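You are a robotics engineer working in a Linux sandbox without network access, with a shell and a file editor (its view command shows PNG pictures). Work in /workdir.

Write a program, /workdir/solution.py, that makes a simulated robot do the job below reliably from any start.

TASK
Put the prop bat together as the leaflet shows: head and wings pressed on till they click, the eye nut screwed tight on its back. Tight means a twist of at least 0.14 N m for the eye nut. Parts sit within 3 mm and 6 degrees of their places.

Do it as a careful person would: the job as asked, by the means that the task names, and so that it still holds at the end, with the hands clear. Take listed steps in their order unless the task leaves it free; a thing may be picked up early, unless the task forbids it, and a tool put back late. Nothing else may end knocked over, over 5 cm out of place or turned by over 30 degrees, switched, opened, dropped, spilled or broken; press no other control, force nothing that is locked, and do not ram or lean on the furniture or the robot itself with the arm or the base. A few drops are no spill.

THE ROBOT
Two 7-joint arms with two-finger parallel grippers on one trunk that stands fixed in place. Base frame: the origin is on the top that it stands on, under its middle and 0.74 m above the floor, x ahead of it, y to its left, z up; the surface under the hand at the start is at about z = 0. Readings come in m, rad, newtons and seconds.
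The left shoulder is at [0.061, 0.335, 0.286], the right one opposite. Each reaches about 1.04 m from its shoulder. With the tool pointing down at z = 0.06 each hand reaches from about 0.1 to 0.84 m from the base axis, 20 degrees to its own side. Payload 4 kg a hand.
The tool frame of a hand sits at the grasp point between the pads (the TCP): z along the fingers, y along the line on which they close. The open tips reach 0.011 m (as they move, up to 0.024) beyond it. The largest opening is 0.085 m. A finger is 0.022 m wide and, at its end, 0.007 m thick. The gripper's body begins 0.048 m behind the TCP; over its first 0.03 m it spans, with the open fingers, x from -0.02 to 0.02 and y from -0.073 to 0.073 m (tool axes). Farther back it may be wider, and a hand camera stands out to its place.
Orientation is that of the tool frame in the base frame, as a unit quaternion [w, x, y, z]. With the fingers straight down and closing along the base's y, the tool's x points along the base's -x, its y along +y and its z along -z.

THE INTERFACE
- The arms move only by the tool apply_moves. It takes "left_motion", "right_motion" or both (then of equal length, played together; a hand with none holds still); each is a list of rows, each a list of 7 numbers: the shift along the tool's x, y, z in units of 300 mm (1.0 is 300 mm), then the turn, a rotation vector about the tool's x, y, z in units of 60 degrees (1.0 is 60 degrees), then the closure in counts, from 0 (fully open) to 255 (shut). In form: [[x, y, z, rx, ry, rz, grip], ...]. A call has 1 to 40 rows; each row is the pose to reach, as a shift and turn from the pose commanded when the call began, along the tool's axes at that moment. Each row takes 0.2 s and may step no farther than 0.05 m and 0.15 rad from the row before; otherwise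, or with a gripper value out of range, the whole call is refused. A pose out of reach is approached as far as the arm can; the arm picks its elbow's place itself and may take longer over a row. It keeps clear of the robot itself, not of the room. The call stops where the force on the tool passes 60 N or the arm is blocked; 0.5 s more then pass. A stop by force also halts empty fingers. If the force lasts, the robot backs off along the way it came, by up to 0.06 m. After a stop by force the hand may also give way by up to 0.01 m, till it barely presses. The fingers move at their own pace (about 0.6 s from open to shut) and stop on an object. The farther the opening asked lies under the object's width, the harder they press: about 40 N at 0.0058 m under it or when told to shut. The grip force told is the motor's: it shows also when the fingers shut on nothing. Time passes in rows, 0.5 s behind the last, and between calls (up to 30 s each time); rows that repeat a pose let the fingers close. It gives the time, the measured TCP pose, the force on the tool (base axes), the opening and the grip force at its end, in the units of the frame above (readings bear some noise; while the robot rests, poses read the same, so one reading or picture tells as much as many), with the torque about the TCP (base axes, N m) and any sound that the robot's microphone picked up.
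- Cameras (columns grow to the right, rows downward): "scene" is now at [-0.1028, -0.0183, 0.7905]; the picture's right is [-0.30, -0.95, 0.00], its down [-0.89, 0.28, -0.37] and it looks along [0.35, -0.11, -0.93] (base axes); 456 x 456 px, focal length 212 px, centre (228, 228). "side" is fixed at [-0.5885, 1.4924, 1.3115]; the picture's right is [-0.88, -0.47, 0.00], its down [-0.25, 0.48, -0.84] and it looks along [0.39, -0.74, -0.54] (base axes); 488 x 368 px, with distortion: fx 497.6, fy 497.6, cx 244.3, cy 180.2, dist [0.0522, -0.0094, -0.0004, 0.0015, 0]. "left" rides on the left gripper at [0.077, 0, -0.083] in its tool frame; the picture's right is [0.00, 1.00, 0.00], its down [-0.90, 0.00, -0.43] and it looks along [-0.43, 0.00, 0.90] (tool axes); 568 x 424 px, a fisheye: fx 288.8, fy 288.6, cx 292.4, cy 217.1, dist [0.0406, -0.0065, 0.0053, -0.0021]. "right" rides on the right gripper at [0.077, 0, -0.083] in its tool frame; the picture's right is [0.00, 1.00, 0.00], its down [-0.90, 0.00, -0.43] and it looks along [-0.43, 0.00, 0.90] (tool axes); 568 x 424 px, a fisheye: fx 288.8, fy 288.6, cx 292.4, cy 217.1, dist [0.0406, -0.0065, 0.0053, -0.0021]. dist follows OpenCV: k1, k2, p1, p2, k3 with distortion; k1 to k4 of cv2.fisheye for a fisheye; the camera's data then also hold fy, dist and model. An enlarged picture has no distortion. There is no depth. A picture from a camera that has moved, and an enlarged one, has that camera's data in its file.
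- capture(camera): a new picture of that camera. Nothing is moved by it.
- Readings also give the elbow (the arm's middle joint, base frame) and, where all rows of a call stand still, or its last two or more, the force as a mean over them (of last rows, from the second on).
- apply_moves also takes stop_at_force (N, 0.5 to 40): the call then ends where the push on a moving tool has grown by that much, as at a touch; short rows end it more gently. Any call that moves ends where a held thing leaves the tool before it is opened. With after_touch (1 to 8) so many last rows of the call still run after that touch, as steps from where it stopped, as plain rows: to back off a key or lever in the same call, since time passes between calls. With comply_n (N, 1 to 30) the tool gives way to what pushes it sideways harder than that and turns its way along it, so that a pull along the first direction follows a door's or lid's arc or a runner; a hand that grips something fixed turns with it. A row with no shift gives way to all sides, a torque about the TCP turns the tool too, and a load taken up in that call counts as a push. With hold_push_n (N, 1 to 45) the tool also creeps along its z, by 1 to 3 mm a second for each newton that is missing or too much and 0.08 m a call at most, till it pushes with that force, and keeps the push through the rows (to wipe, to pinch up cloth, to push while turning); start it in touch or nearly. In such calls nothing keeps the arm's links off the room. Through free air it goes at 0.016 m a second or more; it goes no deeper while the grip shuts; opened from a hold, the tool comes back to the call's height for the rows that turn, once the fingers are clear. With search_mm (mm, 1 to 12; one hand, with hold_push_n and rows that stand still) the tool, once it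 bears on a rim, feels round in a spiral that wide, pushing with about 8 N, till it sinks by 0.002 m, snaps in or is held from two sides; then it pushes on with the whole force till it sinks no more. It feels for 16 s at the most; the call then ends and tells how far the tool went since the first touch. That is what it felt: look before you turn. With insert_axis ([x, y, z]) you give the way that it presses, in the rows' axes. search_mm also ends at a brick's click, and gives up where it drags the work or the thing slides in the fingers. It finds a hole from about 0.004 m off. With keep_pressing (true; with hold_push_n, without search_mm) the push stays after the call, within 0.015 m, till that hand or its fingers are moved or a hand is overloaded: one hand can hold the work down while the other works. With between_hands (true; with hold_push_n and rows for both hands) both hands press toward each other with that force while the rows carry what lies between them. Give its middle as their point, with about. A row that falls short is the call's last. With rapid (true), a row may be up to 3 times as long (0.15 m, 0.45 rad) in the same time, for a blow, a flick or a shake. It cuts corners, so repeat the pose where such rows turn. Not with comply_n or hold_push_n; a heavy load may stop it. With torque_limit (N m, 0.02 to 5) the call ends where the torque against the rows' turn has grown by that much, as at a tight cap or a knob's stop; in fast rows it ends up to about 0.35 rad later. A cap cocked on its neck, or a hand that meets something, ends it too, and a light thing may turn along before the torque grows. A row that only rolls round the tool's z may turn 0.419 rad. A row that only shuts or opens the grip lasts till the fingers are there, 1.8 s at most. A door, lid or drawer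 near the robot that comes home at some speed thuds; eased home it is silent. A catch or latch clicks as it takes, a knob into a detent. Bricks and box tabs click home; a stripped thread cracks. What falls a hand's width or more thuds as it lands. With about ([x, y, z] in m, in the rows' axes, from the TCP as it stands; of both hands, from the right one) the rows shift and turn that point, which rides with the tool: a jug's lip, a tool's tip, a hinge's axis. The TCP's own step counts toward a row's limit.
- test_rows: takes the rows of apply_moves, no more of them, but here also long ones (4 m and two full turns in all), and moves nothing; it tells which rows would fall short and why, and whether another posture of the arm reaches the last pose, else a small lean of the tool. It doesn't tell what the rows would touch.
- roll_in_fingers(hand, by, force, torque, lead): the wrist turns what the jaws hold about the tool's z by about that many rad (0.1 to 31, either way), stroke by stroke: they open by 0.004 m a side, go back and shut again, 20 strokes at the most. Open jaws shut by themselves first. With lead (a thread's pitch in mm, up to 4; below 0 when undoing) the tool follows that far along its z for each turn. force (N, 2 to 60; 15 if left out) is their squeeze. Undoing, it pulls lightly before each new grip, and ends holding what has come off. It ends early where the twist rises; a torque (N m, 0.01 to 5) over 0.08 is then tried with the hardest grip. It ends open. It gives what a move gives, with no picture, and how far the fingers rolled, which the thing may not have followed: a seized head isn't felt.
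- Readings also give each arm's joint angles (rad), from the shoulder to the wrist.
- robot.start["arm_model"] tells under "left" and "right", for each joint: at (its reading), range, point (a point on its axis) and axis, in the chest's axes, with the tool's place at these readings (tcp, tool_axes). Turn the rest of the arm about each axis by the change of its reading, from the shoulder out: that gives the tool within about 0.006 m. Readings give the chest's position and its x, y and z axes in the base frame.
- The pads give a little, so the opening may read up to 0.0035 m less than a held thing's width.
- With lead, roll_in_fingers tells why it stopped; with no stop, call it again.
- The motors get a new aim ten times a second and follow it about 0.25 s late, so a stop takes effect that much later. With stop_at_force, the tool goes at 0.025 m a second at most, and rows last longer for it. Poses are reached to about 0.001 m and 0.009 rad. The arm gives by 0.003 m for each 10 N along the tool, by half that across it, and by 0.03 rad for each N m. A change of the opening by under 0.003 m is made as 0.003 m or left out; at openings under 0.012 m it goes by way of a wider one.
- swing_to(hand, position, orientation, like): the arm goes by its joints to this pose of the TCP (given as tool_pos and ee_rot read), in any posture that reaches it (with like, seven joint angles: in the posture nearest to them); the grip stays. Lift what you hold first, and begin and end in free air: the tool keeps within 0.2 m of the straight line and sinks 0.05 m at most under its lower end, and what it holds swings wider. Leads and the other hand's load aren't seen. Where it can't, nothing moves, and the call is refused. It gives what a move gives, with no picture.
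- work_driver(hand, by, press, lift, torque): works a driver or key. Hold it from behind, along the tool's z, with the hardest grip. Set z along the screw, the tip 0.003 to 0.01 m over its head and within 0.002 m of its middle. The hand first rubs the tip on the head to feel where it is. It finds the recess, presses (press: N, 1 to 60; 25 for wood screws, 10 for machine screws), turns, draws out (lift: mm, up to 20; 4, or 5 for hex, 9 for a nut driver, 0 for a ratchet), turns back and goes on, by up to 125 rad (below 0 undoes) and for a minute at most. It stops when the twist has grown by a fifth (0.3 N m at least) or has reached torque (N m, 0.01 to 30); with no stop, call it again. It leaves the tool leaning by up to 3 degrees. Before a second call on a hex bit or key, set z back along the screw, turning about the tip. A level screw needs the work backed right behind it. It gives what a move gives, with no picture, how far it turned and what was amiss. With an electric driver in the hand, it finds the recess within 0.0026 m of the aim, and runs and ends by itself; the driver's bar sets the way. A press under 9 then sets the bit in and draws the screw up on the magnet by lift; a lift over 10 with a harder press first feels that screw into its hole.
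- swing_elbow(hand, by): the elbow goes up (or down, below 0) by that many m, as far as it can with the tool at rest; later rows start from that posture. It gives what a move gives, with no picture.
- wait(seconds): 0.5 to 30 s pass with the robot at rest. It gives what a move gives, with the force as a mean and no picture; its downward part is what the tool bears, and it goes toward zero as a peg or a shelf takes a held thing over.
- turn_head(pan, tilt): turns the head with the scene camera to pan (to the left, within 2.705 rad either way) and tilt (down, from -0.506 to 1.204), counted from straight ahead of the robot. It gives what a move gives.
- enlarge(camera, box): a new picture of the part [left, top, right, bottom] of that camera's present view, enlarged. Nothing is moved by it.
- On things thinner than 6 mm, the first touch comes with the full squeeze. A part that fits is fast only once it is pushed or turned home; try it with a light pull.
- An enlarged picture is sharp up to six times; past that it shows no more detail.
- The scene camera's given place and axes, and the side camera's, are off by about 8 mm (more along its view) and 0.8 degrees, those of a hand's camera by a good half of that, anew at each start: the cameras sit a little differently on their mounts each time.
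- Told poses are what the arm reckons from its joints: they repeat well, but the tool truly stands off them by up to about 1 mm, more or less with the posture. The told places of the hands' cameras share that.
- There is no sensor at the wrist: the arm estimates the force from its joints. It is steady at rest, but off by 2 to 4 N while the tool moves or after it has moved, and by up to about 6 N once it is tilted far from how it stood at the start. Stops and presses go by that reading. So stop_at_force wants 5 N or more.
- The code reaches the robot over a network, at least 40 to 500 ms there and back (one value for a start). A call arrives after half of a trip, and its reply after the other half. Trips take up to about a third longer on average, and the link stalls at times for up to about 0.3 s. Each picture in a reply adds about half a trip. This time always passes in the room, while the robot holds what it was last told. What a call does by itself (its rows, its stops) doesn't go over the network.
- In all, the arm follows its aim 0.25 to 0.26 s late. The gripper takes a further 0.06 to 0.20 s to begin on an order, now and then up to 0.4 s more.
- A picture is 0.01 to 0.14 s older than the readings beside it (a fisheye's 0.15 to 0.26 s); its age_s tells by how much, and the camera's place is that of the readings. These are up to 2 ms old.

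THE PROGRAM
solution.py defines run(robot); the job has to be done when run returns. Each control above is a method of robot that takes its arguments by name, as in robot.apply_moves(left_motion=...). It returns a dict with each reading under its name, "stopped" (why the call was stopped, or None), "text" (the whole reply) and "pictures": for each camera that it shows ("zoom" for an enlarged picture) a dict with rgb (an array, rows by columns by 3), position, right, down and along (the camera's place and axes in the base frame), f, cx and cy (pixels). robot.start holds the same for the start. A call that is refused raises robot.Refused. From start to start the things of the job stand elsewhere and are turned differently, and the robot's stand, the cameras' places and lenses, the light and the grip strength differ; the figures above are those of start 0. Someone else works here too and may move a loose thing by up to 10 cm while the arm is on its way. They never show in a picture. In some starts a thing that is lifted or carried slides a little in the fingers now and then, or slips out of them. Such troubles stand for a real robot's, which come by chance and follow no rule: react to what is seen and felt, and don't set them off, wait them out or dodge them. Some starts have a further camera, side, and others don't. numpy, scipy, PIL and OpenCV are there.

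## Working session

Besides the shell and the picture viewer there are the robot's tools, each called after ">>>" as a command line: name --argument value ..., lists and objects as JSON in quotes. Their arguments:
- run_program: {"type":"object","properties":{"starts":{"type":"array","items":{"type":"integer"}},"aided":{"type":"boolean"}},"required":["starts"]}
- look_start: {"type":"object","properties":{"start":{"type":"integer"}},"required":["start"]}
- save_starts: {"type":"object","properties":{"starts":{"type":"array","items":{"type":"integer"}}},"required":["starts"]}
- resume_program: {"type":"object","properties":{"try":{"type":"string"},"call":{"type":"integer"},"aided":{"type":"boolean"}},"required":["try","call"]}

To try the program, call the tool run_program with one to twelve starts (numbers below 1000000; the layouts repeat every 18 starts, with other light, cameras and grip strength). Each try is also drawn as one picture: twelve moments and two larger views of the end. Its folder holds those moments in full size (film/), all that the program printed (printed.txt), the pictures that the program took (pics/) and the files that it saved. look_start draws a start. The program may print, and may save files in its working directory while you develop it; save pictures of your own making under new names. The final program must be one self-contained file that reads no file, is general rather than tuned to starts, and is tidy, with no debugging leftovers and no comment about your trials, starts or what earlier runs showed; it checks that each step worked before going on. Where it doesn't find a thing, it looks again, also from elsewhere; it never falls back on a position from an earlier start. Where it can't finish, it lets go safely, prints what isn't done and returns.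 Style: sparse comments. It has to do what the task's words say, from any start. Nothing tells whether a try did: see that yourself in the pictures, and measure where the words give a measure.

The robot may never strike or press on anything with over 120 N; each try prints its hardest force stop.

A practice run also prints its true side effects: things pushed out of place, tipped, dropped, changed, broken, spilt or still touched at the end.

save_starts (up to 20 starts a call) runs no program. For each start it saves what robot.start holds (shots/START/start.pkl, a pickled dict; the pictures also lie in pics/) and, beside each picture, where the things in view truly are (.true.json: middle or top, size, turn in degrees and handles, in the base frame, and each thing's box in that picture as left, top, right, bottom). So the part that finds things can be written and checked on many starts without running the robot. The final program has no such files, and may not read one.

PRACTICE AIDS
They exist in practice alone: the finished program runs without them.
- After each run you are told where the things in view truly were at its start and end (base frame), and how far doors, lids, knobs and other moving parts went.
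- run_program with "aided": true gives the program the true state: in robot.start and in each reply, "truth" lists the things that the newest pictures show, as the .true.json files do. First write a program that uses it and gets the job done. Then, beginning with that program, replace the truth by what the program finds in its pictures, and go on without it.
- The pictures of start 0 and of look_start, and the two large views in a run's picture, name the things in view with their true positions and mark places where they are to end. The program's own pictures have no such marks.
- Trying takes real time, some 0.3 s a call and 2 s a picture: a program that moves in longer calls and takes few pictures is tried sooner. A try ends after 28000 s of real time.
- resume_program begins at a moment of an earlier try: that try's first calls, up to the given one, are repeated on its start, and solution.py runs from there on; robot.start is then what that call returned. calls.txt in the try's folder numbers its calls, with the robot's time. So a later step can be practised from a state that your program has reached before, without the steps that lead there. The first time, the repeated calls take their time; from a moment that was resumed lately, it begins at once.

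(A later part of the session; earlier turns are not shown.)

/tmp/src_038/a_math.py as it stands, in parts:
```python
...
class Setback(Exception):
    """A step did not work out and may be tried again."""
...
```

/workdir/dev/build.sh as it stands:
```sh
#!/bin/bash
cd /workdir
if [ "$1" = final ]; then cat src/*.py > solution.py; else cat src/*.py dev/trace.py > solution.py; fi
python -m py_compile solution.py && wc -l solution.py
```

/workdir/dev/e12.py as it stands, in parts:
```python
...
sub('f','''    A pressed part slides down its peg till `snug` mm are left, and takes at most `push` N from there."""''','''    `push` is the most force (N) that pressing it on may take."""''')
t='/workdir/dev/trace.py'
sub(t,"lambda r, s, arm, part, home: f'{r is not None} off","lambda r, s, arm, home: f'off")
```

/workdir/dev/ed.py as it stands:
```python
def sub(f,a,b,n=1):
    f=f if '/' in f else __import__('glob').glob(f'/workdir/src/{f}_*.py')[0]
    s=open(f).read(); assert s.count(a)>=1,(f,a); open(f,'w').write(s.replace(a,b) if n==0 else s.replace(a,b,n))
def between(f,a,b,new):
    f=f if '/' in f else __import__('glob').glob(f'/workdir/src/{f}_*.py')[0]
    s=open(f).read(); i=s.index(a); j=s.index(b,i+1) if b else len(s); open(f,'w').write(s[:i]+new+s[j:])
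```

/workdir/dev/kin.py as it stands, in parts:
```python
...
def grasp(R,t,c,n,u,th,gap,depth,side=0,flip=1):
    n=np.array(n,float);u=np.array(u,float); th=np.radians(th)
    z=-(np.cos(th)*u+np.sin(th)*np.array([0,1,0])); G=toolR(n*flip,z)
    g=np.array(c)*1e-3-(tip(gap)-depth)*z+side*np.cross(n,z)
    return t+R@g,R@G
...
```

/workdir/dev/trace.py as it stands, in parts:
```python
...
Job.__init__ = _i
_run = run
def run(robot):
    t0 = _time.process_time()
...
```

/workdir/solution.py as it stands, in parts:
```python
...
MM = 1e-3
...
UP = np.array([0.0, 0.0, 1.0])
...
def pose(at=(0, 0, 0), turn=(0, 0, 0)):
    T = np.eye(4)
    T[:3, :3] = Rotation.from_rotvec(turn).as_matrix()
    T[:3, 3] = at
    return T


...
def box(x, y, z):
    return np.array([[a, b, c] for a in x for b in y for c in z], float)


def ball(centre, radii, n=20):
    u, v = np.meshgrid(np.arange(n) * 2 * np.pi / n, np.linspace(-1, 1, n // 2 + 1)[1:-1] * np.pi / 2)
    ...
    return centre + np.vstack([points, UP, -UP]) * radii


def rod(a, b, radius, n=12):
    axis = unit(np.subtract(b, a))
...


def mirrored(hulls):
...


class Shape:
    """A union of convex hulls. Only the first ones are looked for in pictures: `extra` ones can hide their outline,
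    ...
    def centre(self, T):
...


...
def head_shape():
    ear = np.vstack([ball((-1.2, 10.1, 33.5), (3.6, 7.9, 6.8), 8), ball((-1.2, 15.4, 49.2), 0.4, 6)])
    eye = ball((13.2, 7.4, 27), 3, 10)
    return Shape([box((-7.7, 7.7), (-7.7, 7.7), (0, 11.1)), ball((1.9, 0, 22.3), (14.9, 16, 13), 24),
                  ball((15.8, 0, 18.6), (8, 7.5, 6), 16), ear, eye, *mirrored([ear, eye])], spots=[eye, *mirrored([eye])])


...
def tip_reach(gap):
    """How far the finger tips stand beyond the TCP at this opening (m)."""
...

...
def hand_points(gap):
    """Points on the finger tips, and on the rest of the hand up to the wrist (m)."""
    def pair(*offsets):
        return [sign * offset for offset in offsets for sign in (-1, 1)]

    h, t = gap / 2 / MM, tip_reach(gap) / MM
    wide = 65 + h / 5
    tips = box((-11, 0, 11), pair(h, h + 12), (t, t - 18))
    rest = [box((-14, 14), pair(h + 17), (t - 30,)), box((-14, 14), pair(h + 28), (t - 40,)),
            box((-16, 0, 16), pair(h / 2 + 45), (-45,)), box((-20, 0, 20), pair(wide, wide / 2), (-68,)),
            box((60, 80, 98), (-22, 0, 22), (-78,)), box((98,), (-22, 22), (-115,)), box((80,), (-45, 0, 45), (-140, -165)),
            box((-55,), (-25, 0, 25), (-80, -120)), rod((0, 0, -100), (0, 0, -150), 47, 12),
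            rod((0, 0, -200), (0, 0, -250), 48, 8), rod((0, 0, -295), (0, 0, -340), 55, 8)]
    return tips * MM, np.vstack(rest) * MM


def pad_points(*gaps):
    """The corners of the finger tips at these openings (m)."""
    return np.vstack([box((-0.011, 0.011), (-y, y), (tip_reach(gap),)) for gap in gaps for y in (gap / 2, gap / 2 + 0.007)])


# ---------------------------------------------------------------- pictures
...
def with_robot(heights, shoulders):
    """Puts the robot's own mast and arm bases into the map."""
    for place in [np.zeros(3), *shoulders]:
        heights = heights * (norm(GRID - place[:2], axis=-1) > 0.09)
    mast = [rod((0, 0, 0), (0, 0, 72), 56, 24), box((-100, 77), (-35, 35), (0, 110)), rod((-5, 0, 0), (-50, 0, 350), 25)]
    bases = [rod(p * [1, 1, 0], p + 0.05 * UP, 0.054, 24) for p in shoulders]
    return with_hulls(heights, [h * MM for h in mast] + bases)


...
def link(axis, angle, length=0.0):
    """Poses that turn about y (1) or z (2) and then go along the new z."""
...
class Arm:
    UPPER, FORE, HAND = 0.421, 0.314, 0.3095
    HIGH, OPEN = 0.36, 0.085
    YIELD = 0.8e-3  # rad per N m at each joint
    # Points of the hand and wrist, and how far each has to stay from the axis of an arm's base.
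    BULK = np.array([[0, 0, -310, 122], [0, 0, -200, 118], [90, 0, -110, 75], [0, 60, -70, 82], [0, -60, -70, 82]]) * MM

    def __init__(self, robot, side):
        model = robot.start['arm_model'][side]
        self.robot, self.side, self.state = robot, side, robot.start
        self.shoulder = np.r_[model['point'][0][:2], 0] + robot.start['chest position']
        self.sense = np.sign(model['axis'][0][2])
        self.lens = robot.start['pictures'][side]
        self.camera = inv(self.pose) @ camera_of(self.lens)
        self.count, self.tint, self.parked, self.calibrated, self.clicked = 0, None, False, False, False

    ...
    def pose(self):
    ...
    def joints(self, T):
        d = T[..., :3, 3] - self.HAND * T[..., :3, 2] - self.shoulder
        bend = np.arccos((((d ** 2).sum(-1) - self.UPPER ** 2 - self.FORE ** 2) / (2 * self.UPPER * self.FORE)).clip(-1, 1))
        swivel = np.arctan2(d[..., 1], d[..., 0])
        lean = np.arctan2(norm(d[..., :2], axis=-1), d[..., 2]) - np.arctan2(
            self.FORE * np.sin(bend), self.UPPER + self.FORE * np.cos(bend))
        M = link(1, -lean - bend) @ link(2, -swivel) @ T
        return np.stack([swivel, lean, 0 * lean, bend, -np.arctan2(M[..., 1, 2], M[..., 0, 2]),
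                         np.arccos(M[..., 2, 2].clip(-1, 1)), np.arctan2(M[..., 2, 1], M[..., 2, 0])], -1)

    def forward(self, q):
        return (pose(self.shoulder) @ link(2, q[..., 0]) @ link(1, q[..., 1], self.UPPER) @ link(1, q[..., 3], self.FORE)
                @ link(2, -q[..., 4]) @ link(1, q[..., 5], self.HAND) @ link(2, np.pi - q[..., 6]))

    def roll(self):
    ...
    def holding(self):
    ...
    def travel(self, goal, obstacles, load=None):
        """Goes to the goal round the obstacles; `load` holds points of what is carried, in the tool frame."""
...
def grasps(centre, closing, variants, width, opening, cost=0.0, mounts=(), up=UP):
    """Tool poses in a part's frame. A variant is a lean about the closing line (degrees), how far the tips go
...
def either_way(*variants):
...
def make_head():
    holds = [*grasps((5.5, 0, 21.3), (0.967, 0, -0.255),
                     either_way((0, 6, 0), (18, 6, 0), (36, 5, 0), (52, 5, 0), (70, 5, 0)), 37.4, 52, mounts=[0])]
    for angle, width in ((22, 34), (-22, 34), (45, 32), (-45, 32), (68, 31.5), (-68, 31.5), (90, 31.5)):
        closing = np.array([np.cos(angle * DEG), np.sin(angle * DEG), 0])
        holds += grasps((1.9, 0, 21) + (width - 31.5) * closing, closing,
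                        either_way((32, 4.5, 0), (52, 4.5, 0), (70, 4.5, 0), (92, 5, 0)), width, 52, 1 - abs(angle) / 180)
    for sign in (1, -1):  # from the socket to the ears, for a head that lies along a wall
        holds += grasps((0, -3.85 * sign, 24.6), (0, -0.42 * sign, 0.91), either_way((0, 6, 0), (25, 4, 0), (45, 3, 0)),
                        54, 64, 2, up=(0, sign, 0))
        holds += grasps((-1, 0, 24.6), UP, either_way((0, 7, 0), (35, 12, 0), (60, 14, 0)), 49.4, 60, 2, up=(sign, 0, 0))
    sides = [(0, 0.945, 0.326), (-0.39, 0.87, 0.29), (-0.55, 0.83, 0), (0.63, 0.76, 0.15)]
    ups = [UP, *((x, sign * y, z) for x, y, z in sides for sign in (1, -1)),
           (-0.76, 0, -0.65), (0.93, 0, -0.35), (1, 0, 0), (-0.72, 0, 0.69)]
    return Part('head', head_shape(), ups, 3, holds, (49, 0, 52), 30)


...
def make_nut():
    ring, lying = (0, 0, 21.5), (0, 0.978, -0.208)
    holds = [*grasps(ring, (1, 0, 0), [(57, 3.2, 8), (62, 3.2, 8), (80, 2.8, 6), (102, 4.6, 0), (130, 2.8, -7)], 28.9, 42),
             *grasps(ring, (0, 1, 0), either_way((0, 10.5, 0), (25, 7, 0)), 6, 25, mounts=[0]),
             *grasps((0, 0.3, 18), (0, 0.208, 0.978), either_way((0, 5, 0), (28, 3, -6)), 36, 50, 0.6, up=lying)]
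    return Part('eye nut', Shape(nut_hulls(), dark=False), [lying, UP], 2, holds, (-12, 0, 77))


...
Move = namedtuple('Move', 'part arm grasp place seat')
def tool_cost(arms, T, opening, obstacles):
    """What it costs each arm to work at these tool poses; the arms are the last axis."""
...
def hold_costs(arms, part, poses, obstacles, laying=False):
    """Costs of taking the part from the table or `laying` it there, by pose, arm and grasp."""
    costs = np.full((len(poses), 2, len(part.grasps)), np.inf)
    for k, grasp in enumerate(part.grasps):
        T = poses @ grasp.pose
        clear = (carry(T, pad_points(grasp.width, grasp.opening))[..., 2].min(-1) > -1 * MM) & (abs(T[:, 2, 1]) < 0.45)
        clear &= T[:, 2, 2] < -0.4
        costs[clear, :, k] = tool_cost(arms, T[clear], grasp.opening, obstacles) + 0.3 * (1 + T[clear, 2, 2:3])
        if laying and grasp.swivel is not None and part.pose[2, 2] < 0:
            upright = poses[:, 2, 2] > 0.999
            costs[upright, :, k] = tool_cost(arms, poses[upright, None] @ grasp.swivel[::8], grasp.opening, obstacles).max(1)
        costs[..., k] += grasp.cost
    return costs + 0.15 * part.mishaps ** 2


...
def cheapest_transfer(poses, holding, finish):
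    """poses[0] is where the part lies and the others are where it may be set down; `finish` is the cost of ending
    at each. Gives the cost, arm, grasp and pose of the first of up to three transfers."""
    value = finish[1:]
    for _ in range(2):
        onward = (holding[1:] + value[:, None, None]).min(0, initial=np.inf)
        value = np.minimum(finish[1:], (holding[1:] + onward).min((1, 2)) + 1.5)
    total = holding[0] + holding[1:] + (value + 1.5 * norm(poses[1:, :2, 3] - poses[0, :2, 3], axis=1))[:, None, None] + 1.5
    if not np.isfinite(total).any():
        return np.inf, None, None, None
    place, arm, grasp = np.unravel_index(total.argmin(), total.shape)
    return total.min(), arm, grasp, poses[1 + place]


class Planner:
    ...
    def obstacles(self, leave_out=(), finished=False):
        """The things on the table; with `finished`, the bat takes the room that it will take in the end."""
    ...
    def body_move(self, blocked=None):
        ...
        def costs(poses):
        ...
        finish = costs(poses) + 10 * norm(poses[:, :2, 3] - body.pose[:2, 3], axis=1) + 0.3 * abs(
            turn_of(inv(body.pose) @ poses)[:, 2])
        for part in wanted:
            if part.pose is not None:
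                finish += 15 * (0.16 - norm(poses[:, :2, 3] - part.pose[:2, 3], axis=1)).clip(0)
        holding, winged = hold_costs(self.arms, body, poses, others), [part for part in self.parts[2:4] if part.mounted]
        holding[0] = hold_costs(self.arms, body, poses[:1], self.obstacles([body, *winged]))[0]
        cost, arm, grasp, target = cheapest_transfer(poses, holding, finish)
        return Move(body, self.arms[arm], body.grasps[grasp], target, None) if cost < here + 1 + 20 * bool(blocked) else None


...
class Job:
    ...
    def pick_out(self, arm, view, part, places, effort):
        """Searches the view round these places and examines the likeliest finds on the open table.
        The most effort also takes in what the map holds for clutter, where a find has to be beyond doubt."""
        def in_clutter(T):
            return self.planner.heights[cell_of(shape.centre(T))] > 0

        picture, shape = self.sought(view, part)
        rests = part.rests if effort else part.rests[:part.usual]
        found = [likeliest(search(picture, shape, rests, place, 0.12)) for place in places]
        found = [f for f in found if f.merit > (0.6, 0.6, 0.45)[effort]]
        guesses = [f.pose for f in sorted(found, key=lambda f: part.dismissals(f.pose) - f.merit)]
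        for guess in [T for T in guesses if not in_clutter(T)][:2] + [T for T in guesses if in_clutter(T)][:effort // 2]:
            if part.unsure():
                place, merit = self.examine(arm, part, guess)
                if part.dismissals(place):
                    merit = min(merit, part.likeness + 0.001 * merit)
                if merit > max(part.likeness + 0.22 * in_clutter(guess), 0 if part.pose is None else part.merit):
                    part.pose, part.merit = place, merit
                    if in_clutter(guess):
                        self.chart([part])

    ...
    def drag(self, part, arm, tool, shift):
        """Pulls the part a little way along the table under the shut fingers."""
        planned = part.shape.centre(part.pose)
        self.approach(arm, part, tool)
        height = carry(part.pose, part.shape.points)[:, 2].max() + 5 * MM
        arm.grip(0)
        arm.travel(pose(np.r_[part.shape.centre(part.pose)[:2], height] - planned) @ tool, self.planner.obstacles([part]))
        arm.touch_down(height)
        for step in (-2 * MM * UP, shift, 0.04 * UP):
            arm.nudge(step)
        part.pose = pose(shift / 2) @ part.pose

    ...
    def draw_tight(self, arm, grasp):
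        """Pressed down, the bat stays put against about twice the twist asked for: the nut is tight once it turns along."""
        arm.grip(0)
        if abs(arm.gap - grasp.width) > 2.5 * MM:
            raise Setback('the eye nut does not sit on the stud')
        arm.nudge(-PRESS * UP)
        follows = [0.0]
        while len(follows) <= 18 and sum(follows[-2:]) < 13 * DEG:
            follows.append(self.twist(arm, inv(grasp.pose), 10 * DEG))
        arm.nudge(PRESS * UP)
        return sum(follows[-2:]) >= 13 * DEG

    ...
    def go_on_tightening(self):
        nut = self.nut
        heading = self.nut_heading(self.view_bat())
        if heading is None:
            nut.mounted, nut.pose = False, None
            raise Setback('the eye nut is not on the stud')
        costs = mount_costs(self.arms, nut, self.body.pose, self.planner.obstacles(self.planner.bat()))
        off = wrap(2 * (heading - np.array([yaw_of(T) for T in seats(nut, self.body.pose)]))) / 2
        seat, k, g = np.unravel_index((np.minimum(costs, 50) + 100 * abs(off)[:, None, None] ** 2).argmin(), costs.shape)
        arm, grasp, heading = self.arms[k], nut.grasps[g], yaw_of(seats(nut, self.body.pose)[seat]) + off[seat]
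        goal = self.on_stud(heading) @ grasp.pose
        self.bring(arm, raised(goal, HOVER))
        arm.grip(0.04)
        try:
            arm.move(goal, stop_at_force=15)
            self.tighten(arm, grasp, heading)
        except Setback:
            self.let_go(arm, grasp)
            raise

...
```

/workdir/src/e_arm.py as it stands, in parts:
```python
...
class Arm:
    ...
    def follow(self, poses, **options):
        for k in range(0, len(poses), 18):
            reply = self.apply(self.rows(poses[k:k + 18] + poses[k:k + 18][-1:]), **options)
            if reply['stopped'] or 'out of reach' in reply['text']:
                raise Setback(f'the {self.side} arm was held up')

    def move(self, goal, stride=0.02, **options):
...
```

```bash
cd /workdir/dev; cp -r ../src /tmp/src_046; python - <<'EOF'
from ed import *
sub('b',"""    return Shape([box((-7.7, 7.7), (-7.7, 7.7), (0, 11.1)), ball((1.9, 0, 22.3), (14.9, 16, 13), 24),
                  ball((15.8, 0, 18.6), (8, 7.5, 6), 16), ear, eye, *mirrored([ear, eye])], spots=[eye, *mirrored([eye])])
""","""    socket = box((-7.7, 7.7), (-7.7, 7.7), (0, 11.1))
    skull, snout = ball((1.9, 0, 22.3), (14.9, 16, 13), 24), ball((15.8, 0, 18.6), (8, 7.5, 6), 16)
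    return Shape([socket, skull, snout, ear, eye, *mirrored([ear, eye])], spots=[eye, *mirrored([eye])])
""")
sub('b',"""            box((60, 80, 98), (-22, 0, 22), (-78,)), box((98,), (-22, 22), (-115,)), box((80,), (-45, 0, 45), (-140, -165)),
            box((-55,), (-25, 0, 25), (-80, -120)), rod((0, 0, -100), (0, 0, -150), 47, 12),
            rod((0, 0, -200), (0, 0, -250), 48, 8), rod((0, 0, -295), (0, 0, -340), 55, 8)]
""","""            box((60, 80, 98), (-22, 0, 22), (-78,)), box((98,), (-22, 22), (-115,)),
            box((80,), (-45, 0, 45), (-140, -165)), box((-55,), (-25, 0, 25), (-80, -120)),
            rod((0, 0, -100), (0, 0, -150), 47, 12), rod((0, 0, -200), (0, 0, -250), 48, 8),
            rod((0, 0, -295), (0, 0, -340), 55, 8)]
""")
sub('b',"""    return np.vstack([box((-0.011, 0.011), (-y, y), (tip_reach(gap),)) for gap in gaps for y in (gap / 2, gap / 2 + 0.007)])
""","""    return np.vstack([box((-0.011, 0.011), (-y, y), (tip_reach(gap),))
                      for gap in gaps for y in (gap / 2, gap / 2 + 0.007)])
""")
sub('d',"""    mast = [rod((0, 0, 0), (0, 0, 72), 56, 24), box((-100, 77), (-35, 35), (0, 110)), rod((-5, 0, 0), (-50, 0, 350), 25)]
""","""    mast = [rod((0, 0, 0), (0, 0, 72), 56, 24), box((-100, 77), (-35, 35), (0, 110)),
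            rod((-5, 0, 0), (-50, 0, 350), 25)]
""")
sub('e',"""    BULK = np.array([[0, 0, -310, 122], [0, 0, -200, 118], [90, 0, -110, 75], [0, 60, -70, 82], [0, -60, -70, 82]]) * MM
""","""    BULK = np.array([[0, 0, -310, 122], [0, 0, -200, 118], [90, 0, -110, 75],
                     [0, 60, -70, 82], [0, -60, -70, 82]]) * MM
""")
sub('e',"""        bend = np.arccos((((d ** 2).sum(-1) - self.UPPER ** 2 - self.FORE ** 2) / (2 * self.UPPER * self.FORE)).clip(-1, 1))
        swivel = np.arctan2(d[..., 1], d[..., 0])
""","""        cosine = ((d ** 2).sum(-1) - self.UPPER ** 2 - self.FORE ** 2) / (2 * self.UPPER * self.FORE)
        bend, swivel = np.arccos(cosine.clip(-1, 1)), np.arctan2(d[..., 1], d[..., 0])
""")
sub('e',"""        return (pose(self.shoulder) @ link(2, q[..., 0]) @ link(1, q[..., 1], self.UPPER) @ link(1, q[..., 3], self.FORE)
                @ link(2, -q[..., 4]) @ link(1, q[..., 5], self.HAND) @ link(2, np.pi - q[..., 6]))
""","""        elbow = pose(self.shoulder) @ link(2, q[..., 0]) @ link(1, q[..., 1], self.UPPER)
        wrist = elbow @ link(1, q[..., 3], self.FORE) @ link(2, -q[..., 4])
        return wrist @ link(1, q[..., 5], self.HAND) @ link(2, np.pi - q[..., 6])
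""")
sub('f',"""        holds += grasps((1.9, 0, 21) + (width - 31.5) * closing, closing,
                        either_way((32, 4.5, 0), (52, 4.5, 0), (70, 4.5, 0), (92, 5, 0)), width, 52, 1 - abs(angle) / 180)
""","""        leans = either_way((32, 4.5, 0), (52, 4.5, 0), (70, 4.5, 0), (92, 5, 0))
        holds += grasps((1.9, 0, 21) + (width - 31.5) * closing, closing, leans, width, 52, 1 - abs(angle) / 180)
""")
sub('f',"""        holds += grasps((0, -3.85 * sign, 24.6), (0, -0.42 * sign, 0.91), either_way((0, 6, 0), (25, 4, 0), (45, 3, 0)),
                        54, 64, 2, up=(0, sign, 0))
        holds += grasps((-1, 0, 24.6), UP, either_way((0, 7, 0), (35, 12, 0), (60, 14, 0)), 49.4, 60, 2, up=(sign, 0, 0))
""","""        holds += grasps((0, -3.85 * sign, 24.6), (0, -0.42 * sign, 0.91), either_way((0, 6, 0), (25, 4, 0), (45, 3, 0)),
                        54, 64, 2, up=(0, sign, 0))
        holds += grasps((-1, 0, 24.6), UP, either_way((0, 7, 0), (35, 12, 0), (60, 14, 0)),
                        49.4, 60, 2, up=(sign, 0, 0))
""")
sub('f',"""    holds = [*grasps(ring, (1, 0, 0), [(57, 3.2, 8), (62, 3.2, 8), (80, 2.8, 6), (102, 4.6, 0), (130, 2.8, -7)], 28.9, 42),
""","""    across = [(57, 3.2, 8), (62, 3.2, 8), (80, 2.8, 6), (102, 4.6, 0), (130, 2.8, -7)]
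    holds = [*grasps(ring, (1, 0, 0), across, 28.9, 42),
""")
sub('g',"""            costs[upright, :, k] = tool_cost(arms, poses[upright, None] @ grasp.swivel[::8], grasp.opening, obstacles).max(1)
""","""            sweep = poses[upright, None] @ grasp.swivel[::8]
            costs[upright, :, k] = tool_cost(arms, sweep, grasp.opening, obstacles).max(1)
""")
sub('g',"""    total = holding[0] + holding[1:] + (value + 1.5 * norm(poses[1:, :2, 3] - poses[0, :2, 3], axis=1))[:, None, None] + 1.5
""","""    distance = norm(poses[1:, :2, 3] - poses[0, :2, 3], axis=1)
    total = holding[0] + holding[1:] + (value + 1.5 * distance)[:, None, None] + 1.5
""")
sub('g',"""        return Move(body, self.arms[arm], body.grasps[grasp], target, None) if cost < here + 1 + 20 * bool(blocked) else None
""","""        if cost >= here + 1 + 20 * bool(blocked):
            return None
        return Move(body, self.arms[arm], body.grasps[grasp], target, None)
""")
sub('h',"""        for guess in [T for T in guesses if not in_clutter(T)][:2] + [T for T in guesses if in_clutter(T)][:effort // 2]:
""","""        clear, cluttered = [T for T in guesses if not in_clutter(T)], [T for T in guesses if in_clutter(T)]
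        for guess in clear[:2] + cluttered[:effort // 2]:
""")
sub('h',"""        arm.travel(pose(np.r_[part.shape.centre(part.pose)[:2], height] - planned) @ tool, self.planner.obstacles([part]))
""","""        over = np.r_[part.shape.centre(part.pose)[:2], height]
        arm.travel(pose(over - planned) @ tool, self.planner.obstacles([part]))
""")
sub('h','''        """Pressed down, the bat stays put against about twice the twist asked for: the nut is tight once it turns along."""
''','''        """Pressed onto the table, the bat holds about twice the twist asked for: the nut is tight once the bat
        turns along."""
''')
sub('h',"""        seat, k, g = np.unravel_index((np.minimum(costs, 50) + 100 * abs(off)[:, None, None] ** 2).argmin(), costs.shape)
""","""        seat, k, g = np.unravel_index((np.minimum(costs, 50) + 100 * off[:, None, None] ** 2).argmin(), costs.shape)
""")
EOF
cd ..; awk 'length>120{print FILENAME": "FNR": "length}' src/*.py; dev/build.sh final; python -m pyflakes solution.py 2>&1 | head; python - <<'EOF'
import ast,re
src=open('/workdir/solution.py').read()
t=ast.parse(src)
names=[n.name for n in ast.walk(t) if isinstance(n,(ast.FunctionDef,ast.ClassDef))]
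for n in names:
    if len(re.findall(r'\b'+n+r'\b',src))<2: print('unused',n)
for n in ast.walk(t):
    if isinstance(n,ast.Assign):
        for x in ast.walk(n):
            if isinstance(x,ast.Name) and isinstance(x.ctx,ast.Store) and len(re.findall(r'\b'+x.id+r'\b',src))<2: print('unused var',x.id)
            if isinstance(x,ast.Attribute) and isinstance(x.ctx,ast.Store) and len(re.findall(r'\b'+x.attr+r'\b',src))<2: print('unused attr',x.attr)
EOF
```

```text
1698 solution.py
python3.13: No module named pyflakes
```

>>> run_program --starts '[100,101,102,103,104,105,106,107,108,109,110,111]'

```text
start 100: the program ran to its end; ended at 768 s after 487 calls; force stops 0; side effects: none; picture: runs/047_start100/film.png
truly, at the start (base frame, m): bat body middle [0.188, 0.023, 0.042], turned -11.0 degrees; bat head middle [0.302, 0.044, 0.016], turned 169.0 degrees; left bat wing middle [0.165, -0.14, 0.008], turned -145.0 degrees; right bat wing middle [0.394, -0.138, 0.008], turned 95.0 degrees; eye nut middle [0.399, 0.002, 0.006], turned -163.0 degrees; bat leaflet middle [0.597, -0.071, 0.133], turned -89.0 degrees; small headstone middle [0.33, 0.315, 0.044], turned -90.0 degrees; finial middle [0.267, 0.287, 0.024], turned 90.0 degrees; finial middle [0.211, 0.287, 0.024], turned 90.0 degrees; finial middle [0.267, 0.345, 0.024], turned 90.0 degrees; finial middle [0.211, 0.345, 0.024], turned 90.0 degrees
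truly, at the end (base frame, m): bat body middle [0.184, 0.02, 0.042], turned -34.0 degrees; bat head middle [0.23, -0.012, 0.077], turned -34.0 degrees; left bat wing middle [0.241, 0.095, 0.066], turned -34.0 degrees; right bat wing middle [0.134, -0.061, 0.066], turned -35.0 degrees; eye nut middle [0.175, 0.026, 0.096], turned -85.0 degrees; tall picket middle [0.278, 0.753, 0.089], turned -90.0 degrees; tall picket middle [0.278, 0.697, 0.089], turned -90.0 degrees; short picket middle [0.222, 0.697, 0.074], turned -90.0 degrees
The bat is assembled.

start 101: the program ran to its end; ended at 892 s after 559 calls; force stops 0; side effects: none; picture: runs/047_start101/film.png
truly, at the start (base frame, m): bat body middle [0.323, 0.11, 0.042], turned 158.0 degrees; bat head middle [0.188, -0.031, 0.016], turned -84.0 degrees; left bat wing middle [0.424, -0.277, 0.008], turned 28.0 degrees; right bat wing middle [0.188, -0.196, 0.008], turned 52.0 degrees; eye nut middle [0.285, -0.032, 0.006], turned -148.0 degrees; bat leaflet middle [0.615, 0.061, 0.133], turned -93.0 degrees; small headstone middle [0.33, 0.315, 0.044], turned -90.0 degrees; finial middle [0.267, 0.287, 0.024], turned 90.0 degrees; finial middle [0.211, 0.287, 0.024], turned 90.0 degrees; finial middle [0.267, 0.345, 0.024], turned 90.0 degrees; finial middle [0.211, 0.345, 0.024], turned 90.0 degrees
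truly, at the end (base frame, m): bat body middle [0.335, 0.12, 0.042], turned 117.0 degrees; bat head middle [0.31, 0.17, 0.077], turned 116.0 degrees; left bat wing middle [0.249, 0.082, 0.066], turned 117.0 degrees; right bat wing middle [0.417, 0.168, 0.066], turned 117.0 degrees; eye nut middle [0.34, 0.111, 0.096], turned 51.0 degrees; tall picket middle [0.278, 0.753, 0.089], turned -90.0 degrees; tall picket middle [0.278, 0.697, 0.089], turned -90.0 degrees; short picket middle [0.222, 0.753, 0.074], turned -90.0 degrees; short picket middle [0.222, 0.697, 0.074], turned -90.0 degrees
the right arm was held up
The bat is assembled.

start 102: the program ran to its end; ended at 1186 s after 636 calls; force stops 0; side effects: none; picture: runs/047_start102/film.png
truly, at the start (base frame, m): bat body middle [0.383, -0.009, 0.042], turned -91.0 degrees; bat head middle [0.276, 0.037, 0.016], turned 110.0 degrees; left bat wing middle [0.123, -0.186, 0.008], turned 40.0 degrees; right bat wing middle [0.22, 0.174, 0.008], turned -61.0 degrees; eye nut middle [0.419, -0.221, 0.006], turned -157.0 degrees; bat leaflet middle [0.563, 0.006, 0.133], turned -89.0 degrees; small headstone middle [0.33, 0.315, 0.044], turned -90.0 degrees; finial middle [0.267, 0.287, 0.024], turned 90.0 degrees; finial middle [0.211, 0.287, 0.024], turned 90.0 degrees; finial middle [0.267, 0.345, 0.024], turned 90.0 degrees; finial middle [0.211, 0.345, 0.024], turned 90.0 degrees
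truly, at the end (base frame, m): bat body middle [0.373, -0.017, 0.042], turned 177.0 degrees; bat head middle [0.317, -0.015, 0.077], turned 178.0 degrees; left bat wing middle [0.364, -0.111, 0.066], turned 178.0 degrees; right bat wing middle [0.373, 0.077, 0.066], turned 177.0 degrees; eye nut middle [0.384, -0.018, 0.096], turned 36.0 degrees; tall picket middle [0.278, 0.753, 0.089], turned -90.0 degrees; tall picket middle [0.278, 0.697, 0.089], turned -90.0 degrees; short picket middle [0.222, 0.697, 0.074], turned -90.0 degrees
the left arm was held up
the left arm was held up
the left arm was held up
The bat is assembled.

start 103: the program ran to its end; ended at 1350 s after 828 calls; force stops 0; side effects: none; picture: runs/047_start103/film.png
truly, at the start (base frame, m): bat body middle [0.378, -0.144, 0.042], turned -117.0 degrees; bat head middle [0.341, 0.234, 0.016], turned 19.0 degrees; left bat wing middle [0.195, -0.065, 0.008], turned -4.0 degrees; right bat wing middle [0.343, 0.096, 0.008], turned -167.0 degrees; eye nut middle [0.163, -0.273, 0.006], turned -132.0 degrees; bat leaflet middle [0.607, 0.05, 0.133], turned -91.0 degrees; small headstone middle [0.33, 0.315, 0.044], turned -90.0 degrees; finial middle [0.267, 0.287, 0.024], turned 90.0 degrees; finial middle [0.211, 0.287, 0.024], turned 90.0 degrees; finial middle [0.267, 0.345, 0.024], turned 90.0 degrees
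truly, at the end (base frame, m): bat body middle [0.374, -0.142, 0.042], turned -140.0 degrees; bat head middle [0.332, -0.178, 0.078], turned -138.0 degrees; left bat wing middle [0.432, -0.217, 0.066], turned -139.0 degrees; right bat wing middle [0.31, -0.073, 0.066], turned -140.0 degrees; eye nut middle [0.382, -0.136, 0.096], turned 109.0 degrees; tall picket middle [0.278, 0.753, 0.089], turned -90.0 degrees; tall picket middle [0.278, 0.697, 0.089], turned -90.0 degrees; short picket middle [0.222, 0.697, 0.074], turned -90.0 degrees
the right arm was held up
the right arm was held up
the right arm was held up
the head is not where it was
the left arm was held up
the right arm was held up
The bat is assembled.

start 104: the program ran to its end; ended at 963 s after 639 calls; force stops 0; side effects: none; picture: runs/047_start104/film.png
truly, at the start (base frame, m): bat body middle [0.171, 0.148, 0.042], turned 174.0 degrees; bat head middle [0.375, 0.144, 0.016], turned -94.0 degrees; left bat wing middle [0.086, -0.189, 0.008], turned -174.0 degrees; right bat wing middle [0.412, 0.008, 0.008], turned 50.0 degrees; eye nut middle [0.132, -0.013, 0.006], turned -120.0 degrees; fence leaflet middle [0.614, 0.47, 0.133], turned -90.0 degrees; small headstone middle [0.33, 0.265, 0.044], turned -90.0 degrees; fence cross rail middle [0.33, 0.47, 0.006], turned -90.0 degrees; bat leaflet middle [0.624, -0.067, 0.133], turned -92.0 degrees; finial middle [0.267, 0.295, 0.024], turned 90.0 degrees; finial middle [0.267, 0.237, 0.024], turned 90.0 degrees; tall picket middle [0.278, 0.647, 0.089], turned -90.0 degrees; finial middle [0.211, 0.295, 0.024], turned 90.0 degrees; finial middle [0.211, 0.237, 0.024], turned 90.0 degrees; short picket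 middle [0.222, 0.647, 0.074], turned -90.0 degrees; tall picket middle [0.278, 0.703, 0.089], turned -90.0 degrees
truly, at the end (base frame, m): bat body middle [0.189, 0.142, 0.042], turned -124.0 degrees; bat head middle [0.158, 0.096, 0.078], turned -124.0 degrees; left bat wing middle [0.265, 0.086, 0.066], turned -123.0 degrees; right bat wing middle [0.108, 0.191, 0.066], turned -124.0 degrees; eye nut middle [0.195, 0.151, 0.096], turned 65.0 degrees; tall picket middle [0.278, 0.703, 0.089], turned -90.0 degrees; tall picket middle [0.278, 0.647, 0.089], turned -90.0 degrees; short picket middle [0.222, 0.703, 0.074], turned -90.0 degrees; short picket middle [0.222, 0.647, 0.074], turned -90.0 degrees
the left arm was held up
the left arm was held up
The bat is assembled.

start 105: the program ran to its end; ended at 830 s after 491 calls; force stops 0; side effects: none; picture: runs/047_start105/film.png
truly, at the start (base frame, m): bat body middle [0.245, -0.166, 0.042], turned 175.0 degrees; bat head middle [0.257, 0.097, 0.016], turned 101.0 degrees; left bat wing middle [0.293, -0.002, 0.008], turned -85.0 degrees; right bat wing middle [0.126, 0.152, 0.008], turned -131.0 degrees; eye nut middle [0.326, -0.283, 0.006], turned 35.0 degrees; bat leaflet middle [0.571, -0.157, 0.133], turned -105.0 degrees; small headstone middle [0.33, 0.315, 0.044], turned -90.0 degrees
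truly, at the end (base frame, m): bat body middle [0.245, -0.164, 0.042], turned 152.0 degrees; bat head middle [0.196, -0.138, 0.077], turned 152.0 degrees; left bat wing middle [0.196, -0.245, 0.066], turned 152.0 degrees; right bat wing middle [0.286, -0.079, 0.066], turned 152.0 degrees; eye nut middle [0.254, -0.169, 0.096], turned -65.0 degrees; tall picket middle [0.278, 0.697, 0.089], turned -90.0 degrees; short picket middle [0.222, 0.697, 0.074], turned -90.0 degrees
The bat is assembled.

start 106: the program ran to its end; ended at 1147 s after 722 calls; force stops 0; side effects: none; picture: runs/047_start106/film.png
truly, at the start (base frame, m): bat body middle [0.165, -0.004, 0.042], turned -101.0 degrees; bat head middle [0.25, 0.148, 0.016], turned 48.0 degrees; left bat wing middle [0.401, -0.14, 0.008], turned -2.0 degrees; right bat wing middle [0.125, 0.193, 0.008], turned -9.0 degrees; eye nut middle [0.2, -0.256, 0.006], turned -86.0 degrees; small headstone middle [0.33, 0.315, 0.044], turned -90.0 degrees; bat leaflet middle [0.618, -0.071, 0.133], turned -89.0 degrees; finial middle [0.267, 0.287, 0.024], turned 90.0 degrees; finial middle [0.267, 0.345, 0.024], turned 90.0 degrees; finial middle [0.211, 0.287, 0.024], turned 90.0 degrees; finial middle [0.211, 0.345, 0.024], turned 90.0 degrees
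truly, at the end (base frame, m): bat body middle [0.192, 0.004, 0.042], turned -164.0 degrees; bat head middle [0.138, -0.012, 0.077], turned -164.0 degrees; left bat wing middle [0.214, -0.088, 0.066], turned -163.0 degrees; right bat wing middle [0.162, 0.093, 0.066], turned -164.0 degrees; eye nut middle [0.202, 0.007, 0.096], turned 55.0 degrees; tall picket middle [0.278, 0.753, 0.089], turned -90.0 degrees; tall picket middle [0.278, 0.697, 0.089], turned -90.0 degrees; short picket middle [0.222, 0.753, 0.074], turned -90.0 degrees; short picket middle [0.222, 0.697, 0.074], turned -90.0 degrees
the right arm was held up
the right arm was held up
the head is not where it was
the left arm was held up
The bat is assembled.

start 107: the program ran to its end; ended at 1140 s after 614 calls; force stops 0; side effects: none; picture: runs/047_start107/film.png
truly, at the start (base frame, m): bat body middle [0.236, -0.123, 0.042], turned -178.0 degrees; bat head middle [0.346, 0.085, 0.016], turned -48.0 degrees; left bat wing middle [0.241, -0.312, 0.008], turned -105.0 degrees; right bat wing middle [0.224, 0.053, 0.008], turned 166.0 degrees; eye nut middle [0.357, -0.111, 0.006], turned -133.0 degrees; bat leaflet middle [0.566, -0.03, 0.133], turned -93.0 degrees; small headstone middle [0.28, 0.215, 0.044], turned -90.0 degrees; fence leaflet middle [0.564, 0.42, 0.133], turned -90.0 degrees; finial middle [0.217, 0.187, 0.024], turned 90.0 degrees
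truly, at the end (base frame, m): bat body middle [0.236, -0.122, 0.042], turned 164.0 degrees; bat head middle [0.182, -0.107, 0.077], turned 165.0 degrees; left bat wing middle [0.205, -0.211, 0.066], turned 164.0 degrees; right bat wing middle [0.257, -0.03, 0.066], turned 164.0 degrees; eye nut middle [0.246, -0.125, 0.096], turned -67.0 degrees; tall picket middle [0.228, 0.653, 0.089], turned -90.0 degrees; tall picket middle [0.228, 0.597, 0.089], turned -90.0 degrees; short picket middle [0.172, 0.597, 0.074], turned -90.0 degrees
the right arm was held up
the left arm was held up
The bat is assembled.

start 108: the program ran to its end; ended at 1243 s after 716 calls; force stops 0; side effects: none; picture: runs/047_start108/film.png
truly, at the start (base frame, m): bat body middle [0.372, 0.096, 0.042], turned -109.0 degrees; bat head middle [0.088, 0.071, 0.016], turned 66.0 degrees; left bat wing middle [0.212, -0.065, 0.008], turned 85.0 degrees; right bat wing middle [0.322, -0.298, 0.008], turned 179.0 degrees; eye nut middle [0.244, -0.215, 0.006], turned 155.0 degrees; small headstone middle [0.33, 0.215, 0.044], turned -90.0 degrees; bat leaflet middle [0.603, -0.097, 0.133], turned -98.0 degrees; finial middle [0.267, 0.187, 0.024], turned 90.0 degrees; finial middle [0.267, 0.245, 0.024], turned 90.0 degrees; finial middle [0.211, 0.187, 0.024], turned 90.0 degrees; finial middle [0.211, 0.245, 0.024], turned 90.0 degrees; fence leaflet middle [0.614, 0.42, 0.133], turned -90.0 degrees
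truly, at the end (base frame, m): bat body middle [0.348, 0.079, 0.042], turned -64.0 degrees; bat head middle [0.373, 0.028, 0.077], turned -63.0 degrees; left bat wing middle [0.435, 0.116, 0.066], turned -64.0 degrees; right bat wing middle [0.265, 0.033, 0.066], turned -64.0 degrees; eye nut middle [0.344, 0.088, 0.096], turned -100.0 degrees; tall picket middle [0.278, 0.653, 0.089], turned -90.0 degrees; short picket middle [0.222, 0.653, 0.074], turned -90.0 degrees; tall picket middle [0.278, 0.597, 0.089], turned -90.0 degrees; short picket middle [0.222, 0.597, 0.074], turned -90.0 degrees
the left arm was held up
the head is not where it was
the left arm was held up
The bat is assembled.

start 109: the program ran to its end; ended at 823 s after 533 calls; force stops 0; side effects: none; picture: runs/047_start109/film.png
truly, at the start (base frame, m): bat body middle [0.272, 0.119, 0.042], turned 90.0 degrees; bat head middle [0.348, -0.105, 0.016], turned 25.0 degrees; left bat wing middle [0.191, -0.168, 0.008], turned 129.0 degrees; right bat wing middle [0.361, -0.257, 0.008], turned 91.0 degrees; eye nut middle [0.425, -0.127, 0.006], turned -87.0 degrees; bat leaflet middle [0.605, 0.06, 0.133], turned -89.0 degrees; small headstone middle [0.33, 0.315, 0.044], turned -90.0 degrees
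truly, at the end (base frame, m): bat body middle [0.276, 0.118, 0.042], turned 67.0 degrees; bat head middle [0.299, 0.17, 0.077], turned 67.0 degrees; left bat wing middle [0.192, 0.16, 0.066], turned 67.0 degrees; right bat wing middle [0.365, 0.085, 0.066], turned 66.0 degrees; eye nut middle [0.272, 0.109, 0.096], turned 60.0 degrees; tall picket middle [0.278, 0.697, 0.089], turned -90.0 degrees
the left arm was held up
the left arm was held up
the left wing was not gripped well
the left wing is not where it was
The bat is assembled.

start 110: the program ran to its end; ended at 1232 s after 753 calls; force stops 0; side effects: none; picture: runs/047_start110/film.png
truly, at the start (base frame, m): bat body middle [0.15, -0.225, 0.042], turned -1.0 degrees; bat head middle [0.323, -0.244, 0.016], turned -115.0 degrees; left bat wing middle [0.176, -0.455, 0.008], turned -134.0 degrees; right bat wing middle [0.29, -0.072, 0.008], turned 164.0 degrees; eye nut middle [0.31, -0.425, 0.006], turned 90.0 degrees; bat leaflet middle [0.554, -0.225, 0.133], turned -84.0 degrees; small headstone middle [0.33, 0.115, 0.044], turned -90.0 degrees; finial middle [0.267, 0.087, 0.024], turned 90.0 degrees; finial middle [0.267, 0.145, 0.024], turned 90.0 degrees; finial middle [0.211, 0.087, 0.024], turned 90.0 degrees
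truly, at the end (base frame, m): bat body middle [0.104, -0.098, 0.042], turned -78.0 degrees; bat head middle [0.116, -0.152, 0.077], turned -77.0 degrees; left bat wing middle [0.198, -0.083, 0.066], turned -78.0 degrees; right bat wing middle [0.013, -0.121, 0.066], turned -79.0 degrees; eye nut middle [0.102, -0.087, 0.096], turned 111.0 degrees; tall picket middle [0.278, 0.497, 0.089], turned -90.0 degrees
the left arm was held up
the left arm was held up
The bat is assembled.

start 111: the program ran to its end; ended at 861 s after 544 calls; force stops 0; side effects: none; picture: runs/047_start111/film.png
truly, at the start (base frame, m): bat body middle [0.233, -0.095, 0.042], turned -126.0 degrees; bat head middle [0.171, 0.217, 0.016], turned -60.0 degrees; left bat wing middle [0.268, -0.287, 0.008], turned 166.0 degrees; right bat wing middle [0.366, 0.088, 0.008], turned 136.0 degrees; eye nut middle [0.415, -0.087, 0.006], turned 87.0 degrees; bat leaflet middle [0.596, -0.071, 0.133], turned -86.0 degrees; small headstone middle [0.33, 0.315, 0.044], turned -90.0 degrees; finial middle [0.267, 0.287, 0.024], turned 90.0 degrees; finial middle [0.211, 0.287, 0.024], turned 90.0 degrees; finial middle [0.267, 0.345, 0.024], turned 90.0 degrees; finial middle [0.211, 0.345, 0.024], turned 90.0 degrees
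truly, at the end (base frame, m): bat body middle [0.231, -0.076, 0.042], turned -163.0 degrees; bat head middle [0.177, -0.092, 0.077], turned -164.0 degrees; left bat wing middle [0.254, -0.167, 0.066], turned -162.0 degrees; right bat wing middle [0.199, 0.013, 0.066], turned -164.0 degrees; eye nut middle [0.241, -0.073, 0.096], turned -19.0 degrees; tall picket middle [0.278, 0.753, 0.089], turned -90.0 degrees; tall picket middle [0.278, 0.697, 0.089], turned -90.0 degrees; short picket middle [0.222, 0.753, 0.074], turned -90.0 degrees; short picket middle [0.222, 0.697, 0.074], turned -90.0 degrees
The bat is assembled.
```

```bash
cd /workdir; cp solution.py /tmp/solution_047.py; ls runs/047_start103 runs/047_start103/film; cat runs/047_start103/printed.txt; head -c 600 runs/047_start103/calls.txt; grep -c . runs/047_start103/calls.txt; grep -i -E "stopp|left the tool" runs/047_start103/calls.txt | cut -c1-220 | head
```

```text
runs/047_start103:
calls.txt
film
film.png
pics
printed.txt
solution.py

runs/047_start103/film:
00_0s.png
01_45s.png
02_103s.png
03_147s.png
04_207s.png
05_321s.png
06_453s.png
07_709s.png
08_830s.png
09_972s.png
10_1194s.png
11_1350s.png
the right arm was held up
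the right arm was held up
the right arm was held up
the head is not where it was
the left arm was held up
the right arm was held up
The bat is assembled.
1 0.3 s test_rows
2 2.3 s apply_moves
3 10.0 s swing_to
4 13.6 s swing_to
5 14.8 s apply_moves
6 15.6 s apply_moves
7 15.8 s enlarge
8 17.1 s apply_moves
9 17.9 s apply_moves
10 18.1 s enlarge
11 18.2 s enlarge
12 18.7 s capture
13 19.4 s enlarge
14 21.6 s enlarge
15 25.3 s enlarge
16 30.4 s enlarge
17 33.4 s swing_to
18 34.2 s apply_moves
19 35.0 s apply_moves
20 35.1 s capture
21 38.1 s enlarge
22 40.5 s enlarge
23 45.1 s swing_to
24 46.0 s apply_moves
25 46.8 s apply_moves
26 46.9 s capture
27 49.4 s swing_to
28 50.2 s apply_moves
29 51.0 s apply_moves
30 51.2 s capture
31 54.0 s swing_to
3828
```

View /workdir/runs/047_start110/film.png

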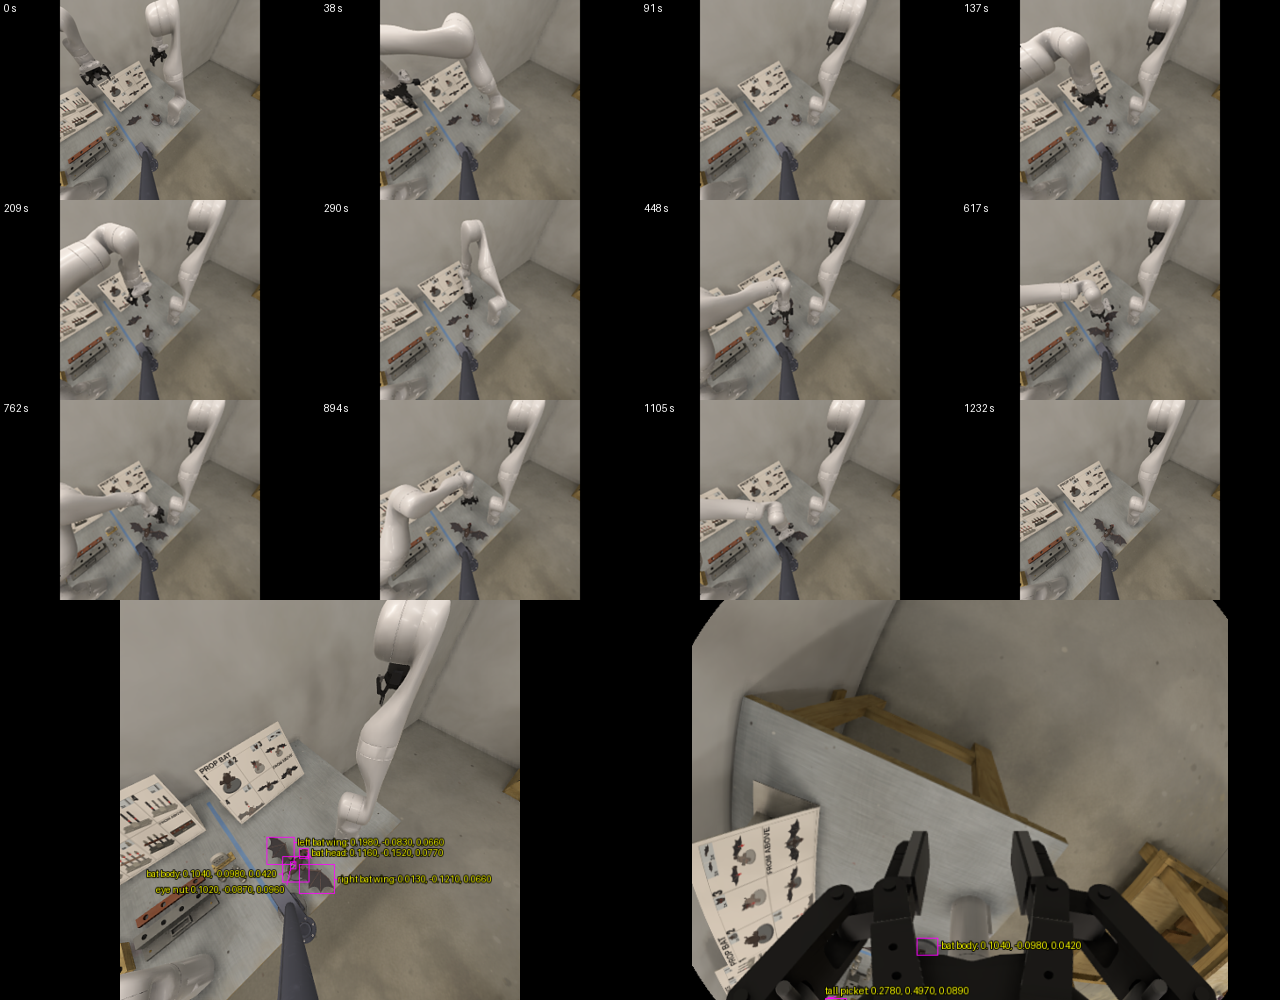

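```bash
cd /workdir/dev; cat > endchk.py <<'EOF'
# lines: start  body x y yaw | head x y z yaw | left | right | nut   (mm, degrees)
import sys,numpy as np
MID=[[5.3,0,24.7],[-4.3,63.5,7.7],[-4.3,-63.5,7.7],[0,0,18.7]]; SEAT=[(49,0,52),(8,31,58),(8,-31,58),(-12,0,77)]
def R(a): a=np.radians(a); return np.array([[np.cos(a),-np.sin(a),0],[np.sin(a),np.cos(a),0],[0,0,1]])
for l in sys.stdin:
    v=[float(x) for x in l.replace('|',' ').split()]
    if not v: continue
    s,b,P=v[0],v[1:4],np.reshape(v[4:],(4,4)); o=np.array([b[0],b[1],0])-R(b[2])@[-1.6,0,0]
    print(int(s),*[f"{np.linalg.norm(p[:3]-o-R(b[2])@np.add(m,q)):.1f}mm/{(p[3]-b[2]+180)%360-180 if k<3 else 0:+.0f}" for k,(p,m,q) in enumerate(zip(P,MID,SEAT))])
EOF
python endchk.py <<'EOF'
100 184 20 -34 | 230 -12 77 -34 | 241 95 66 -34 | 134 -61 66 -35 | 175 26 96 0
101 335 120 117 | 310 170 77 116 | 249 82 66 117 | 417 168 66 117 | 340 111 96 0
102 373 -17 177 | 317 -15 77 178 | 364 -111 66 178 | 373 77 66 177 | 384 -18 96 0
103 374 -142 -140 | 332 -178 78 -138 | 432 -217 66 -139 | 310 -73 66 -140 | 382 -136 96 0
104 189 142 -124 | 158 96 78 -124 | 265 86 66 -123 | 108 191 66 -124 | 195 151 96 0
105 245 -164 152 | 196 -138 77 152 | 196 -245 66 152 | 286 -79 66 152 | 254 -169 96 0
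106 192 4 -164 | 138 -12 77 -164 | 214 -88 66 -163 | 162 93 66 -164 | 202 7 96 0
107 236 -122 164 | 182 -107 77 165 | 205 -211 66 164 | 257 -30 66 164 | 246 -125 96 0
108 348 79 -64 | 373 28 77 -63 | 435 116 66 -64 | 265 33 66 -64 | 344 88 96 0
109 276 118 67 | 299 170 77 67 | 192 160 66 67 | 365 85 66 66 | 272 109 96 0
110 104 -98 -78 | 116 -152 77 -77 | 198 -83 66 -78 | 13 -121 66 -79 | 102 -87 96 0
111 231 -76 -163 | 177 -92 77 -164 | 254 -167 66 -162 | 199 13 66 -164 | 241 -73 96 0
EOF
```

```text
100 0.9mm/+0 0.5mm/+0 1.6mm/-1 0.5mm/+0
101 0.5mm/-1 0.7mm/+0 0.5mm/+0 0.5mm/+0
102 1.0mm/+1 1.3mm/+1 0.8mm/+0 0.8mm/+0
103 1.5mm/+2 1.6mm/+1 0.9mm/+0 0.7mm/+0
104 1.4mm/+0 1.4mm/+1 0.7mm/+0 0.5mm/+0
105 0.5mm/+0 0.3mm/+0 1.6mm/+0 0.4mm/+0
106 0.7mm/+0 1.1mm/+1 1.2mm/+0 0.3mm/+0
107 0.6mm/+1 0.5mm/+0 0.4mm/+0 0.3mm/+0
108 1.0mm/+1 0.5mm/+0 0.5mm/+0 0.7mm/+0
109 1.3mm/+0 1.0mm/+0 1.0mm/-1 0.7mm/+0
110 0.8mm/+1 0.8mm/+0 1.9mm/-1 0.9mm/+0
111 0.7mm/-1 1.1mm/+1 0.8mm/-1 0.3mm/+0
```

```bash
cd /workdir/dev; python - <<'EOF'
from ed import *
sub('e',"""            if reply['stopped'] or 'out of reach' in reply['text']:
                raise Setback(f'the {self.side} arm was held up')
""","""            if reply['stopped']:
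                raise Setback(reply['stopped'].split(';')[0])
            if 'out of reach' in reply['text']:
                raise Setback(f'the {self.side} arm fell short')
""")
sub('/workdir/dev/trace.py',"_run = run\n","""import builtins as _b
def print(*a, **k):
    if 'file' in k or not isinstance(a[0], Setback): _b.print(*a, **k)
_run = run
""")
EOF
cd ..; dev/build.sh
```

```text
1834 solution.py
```

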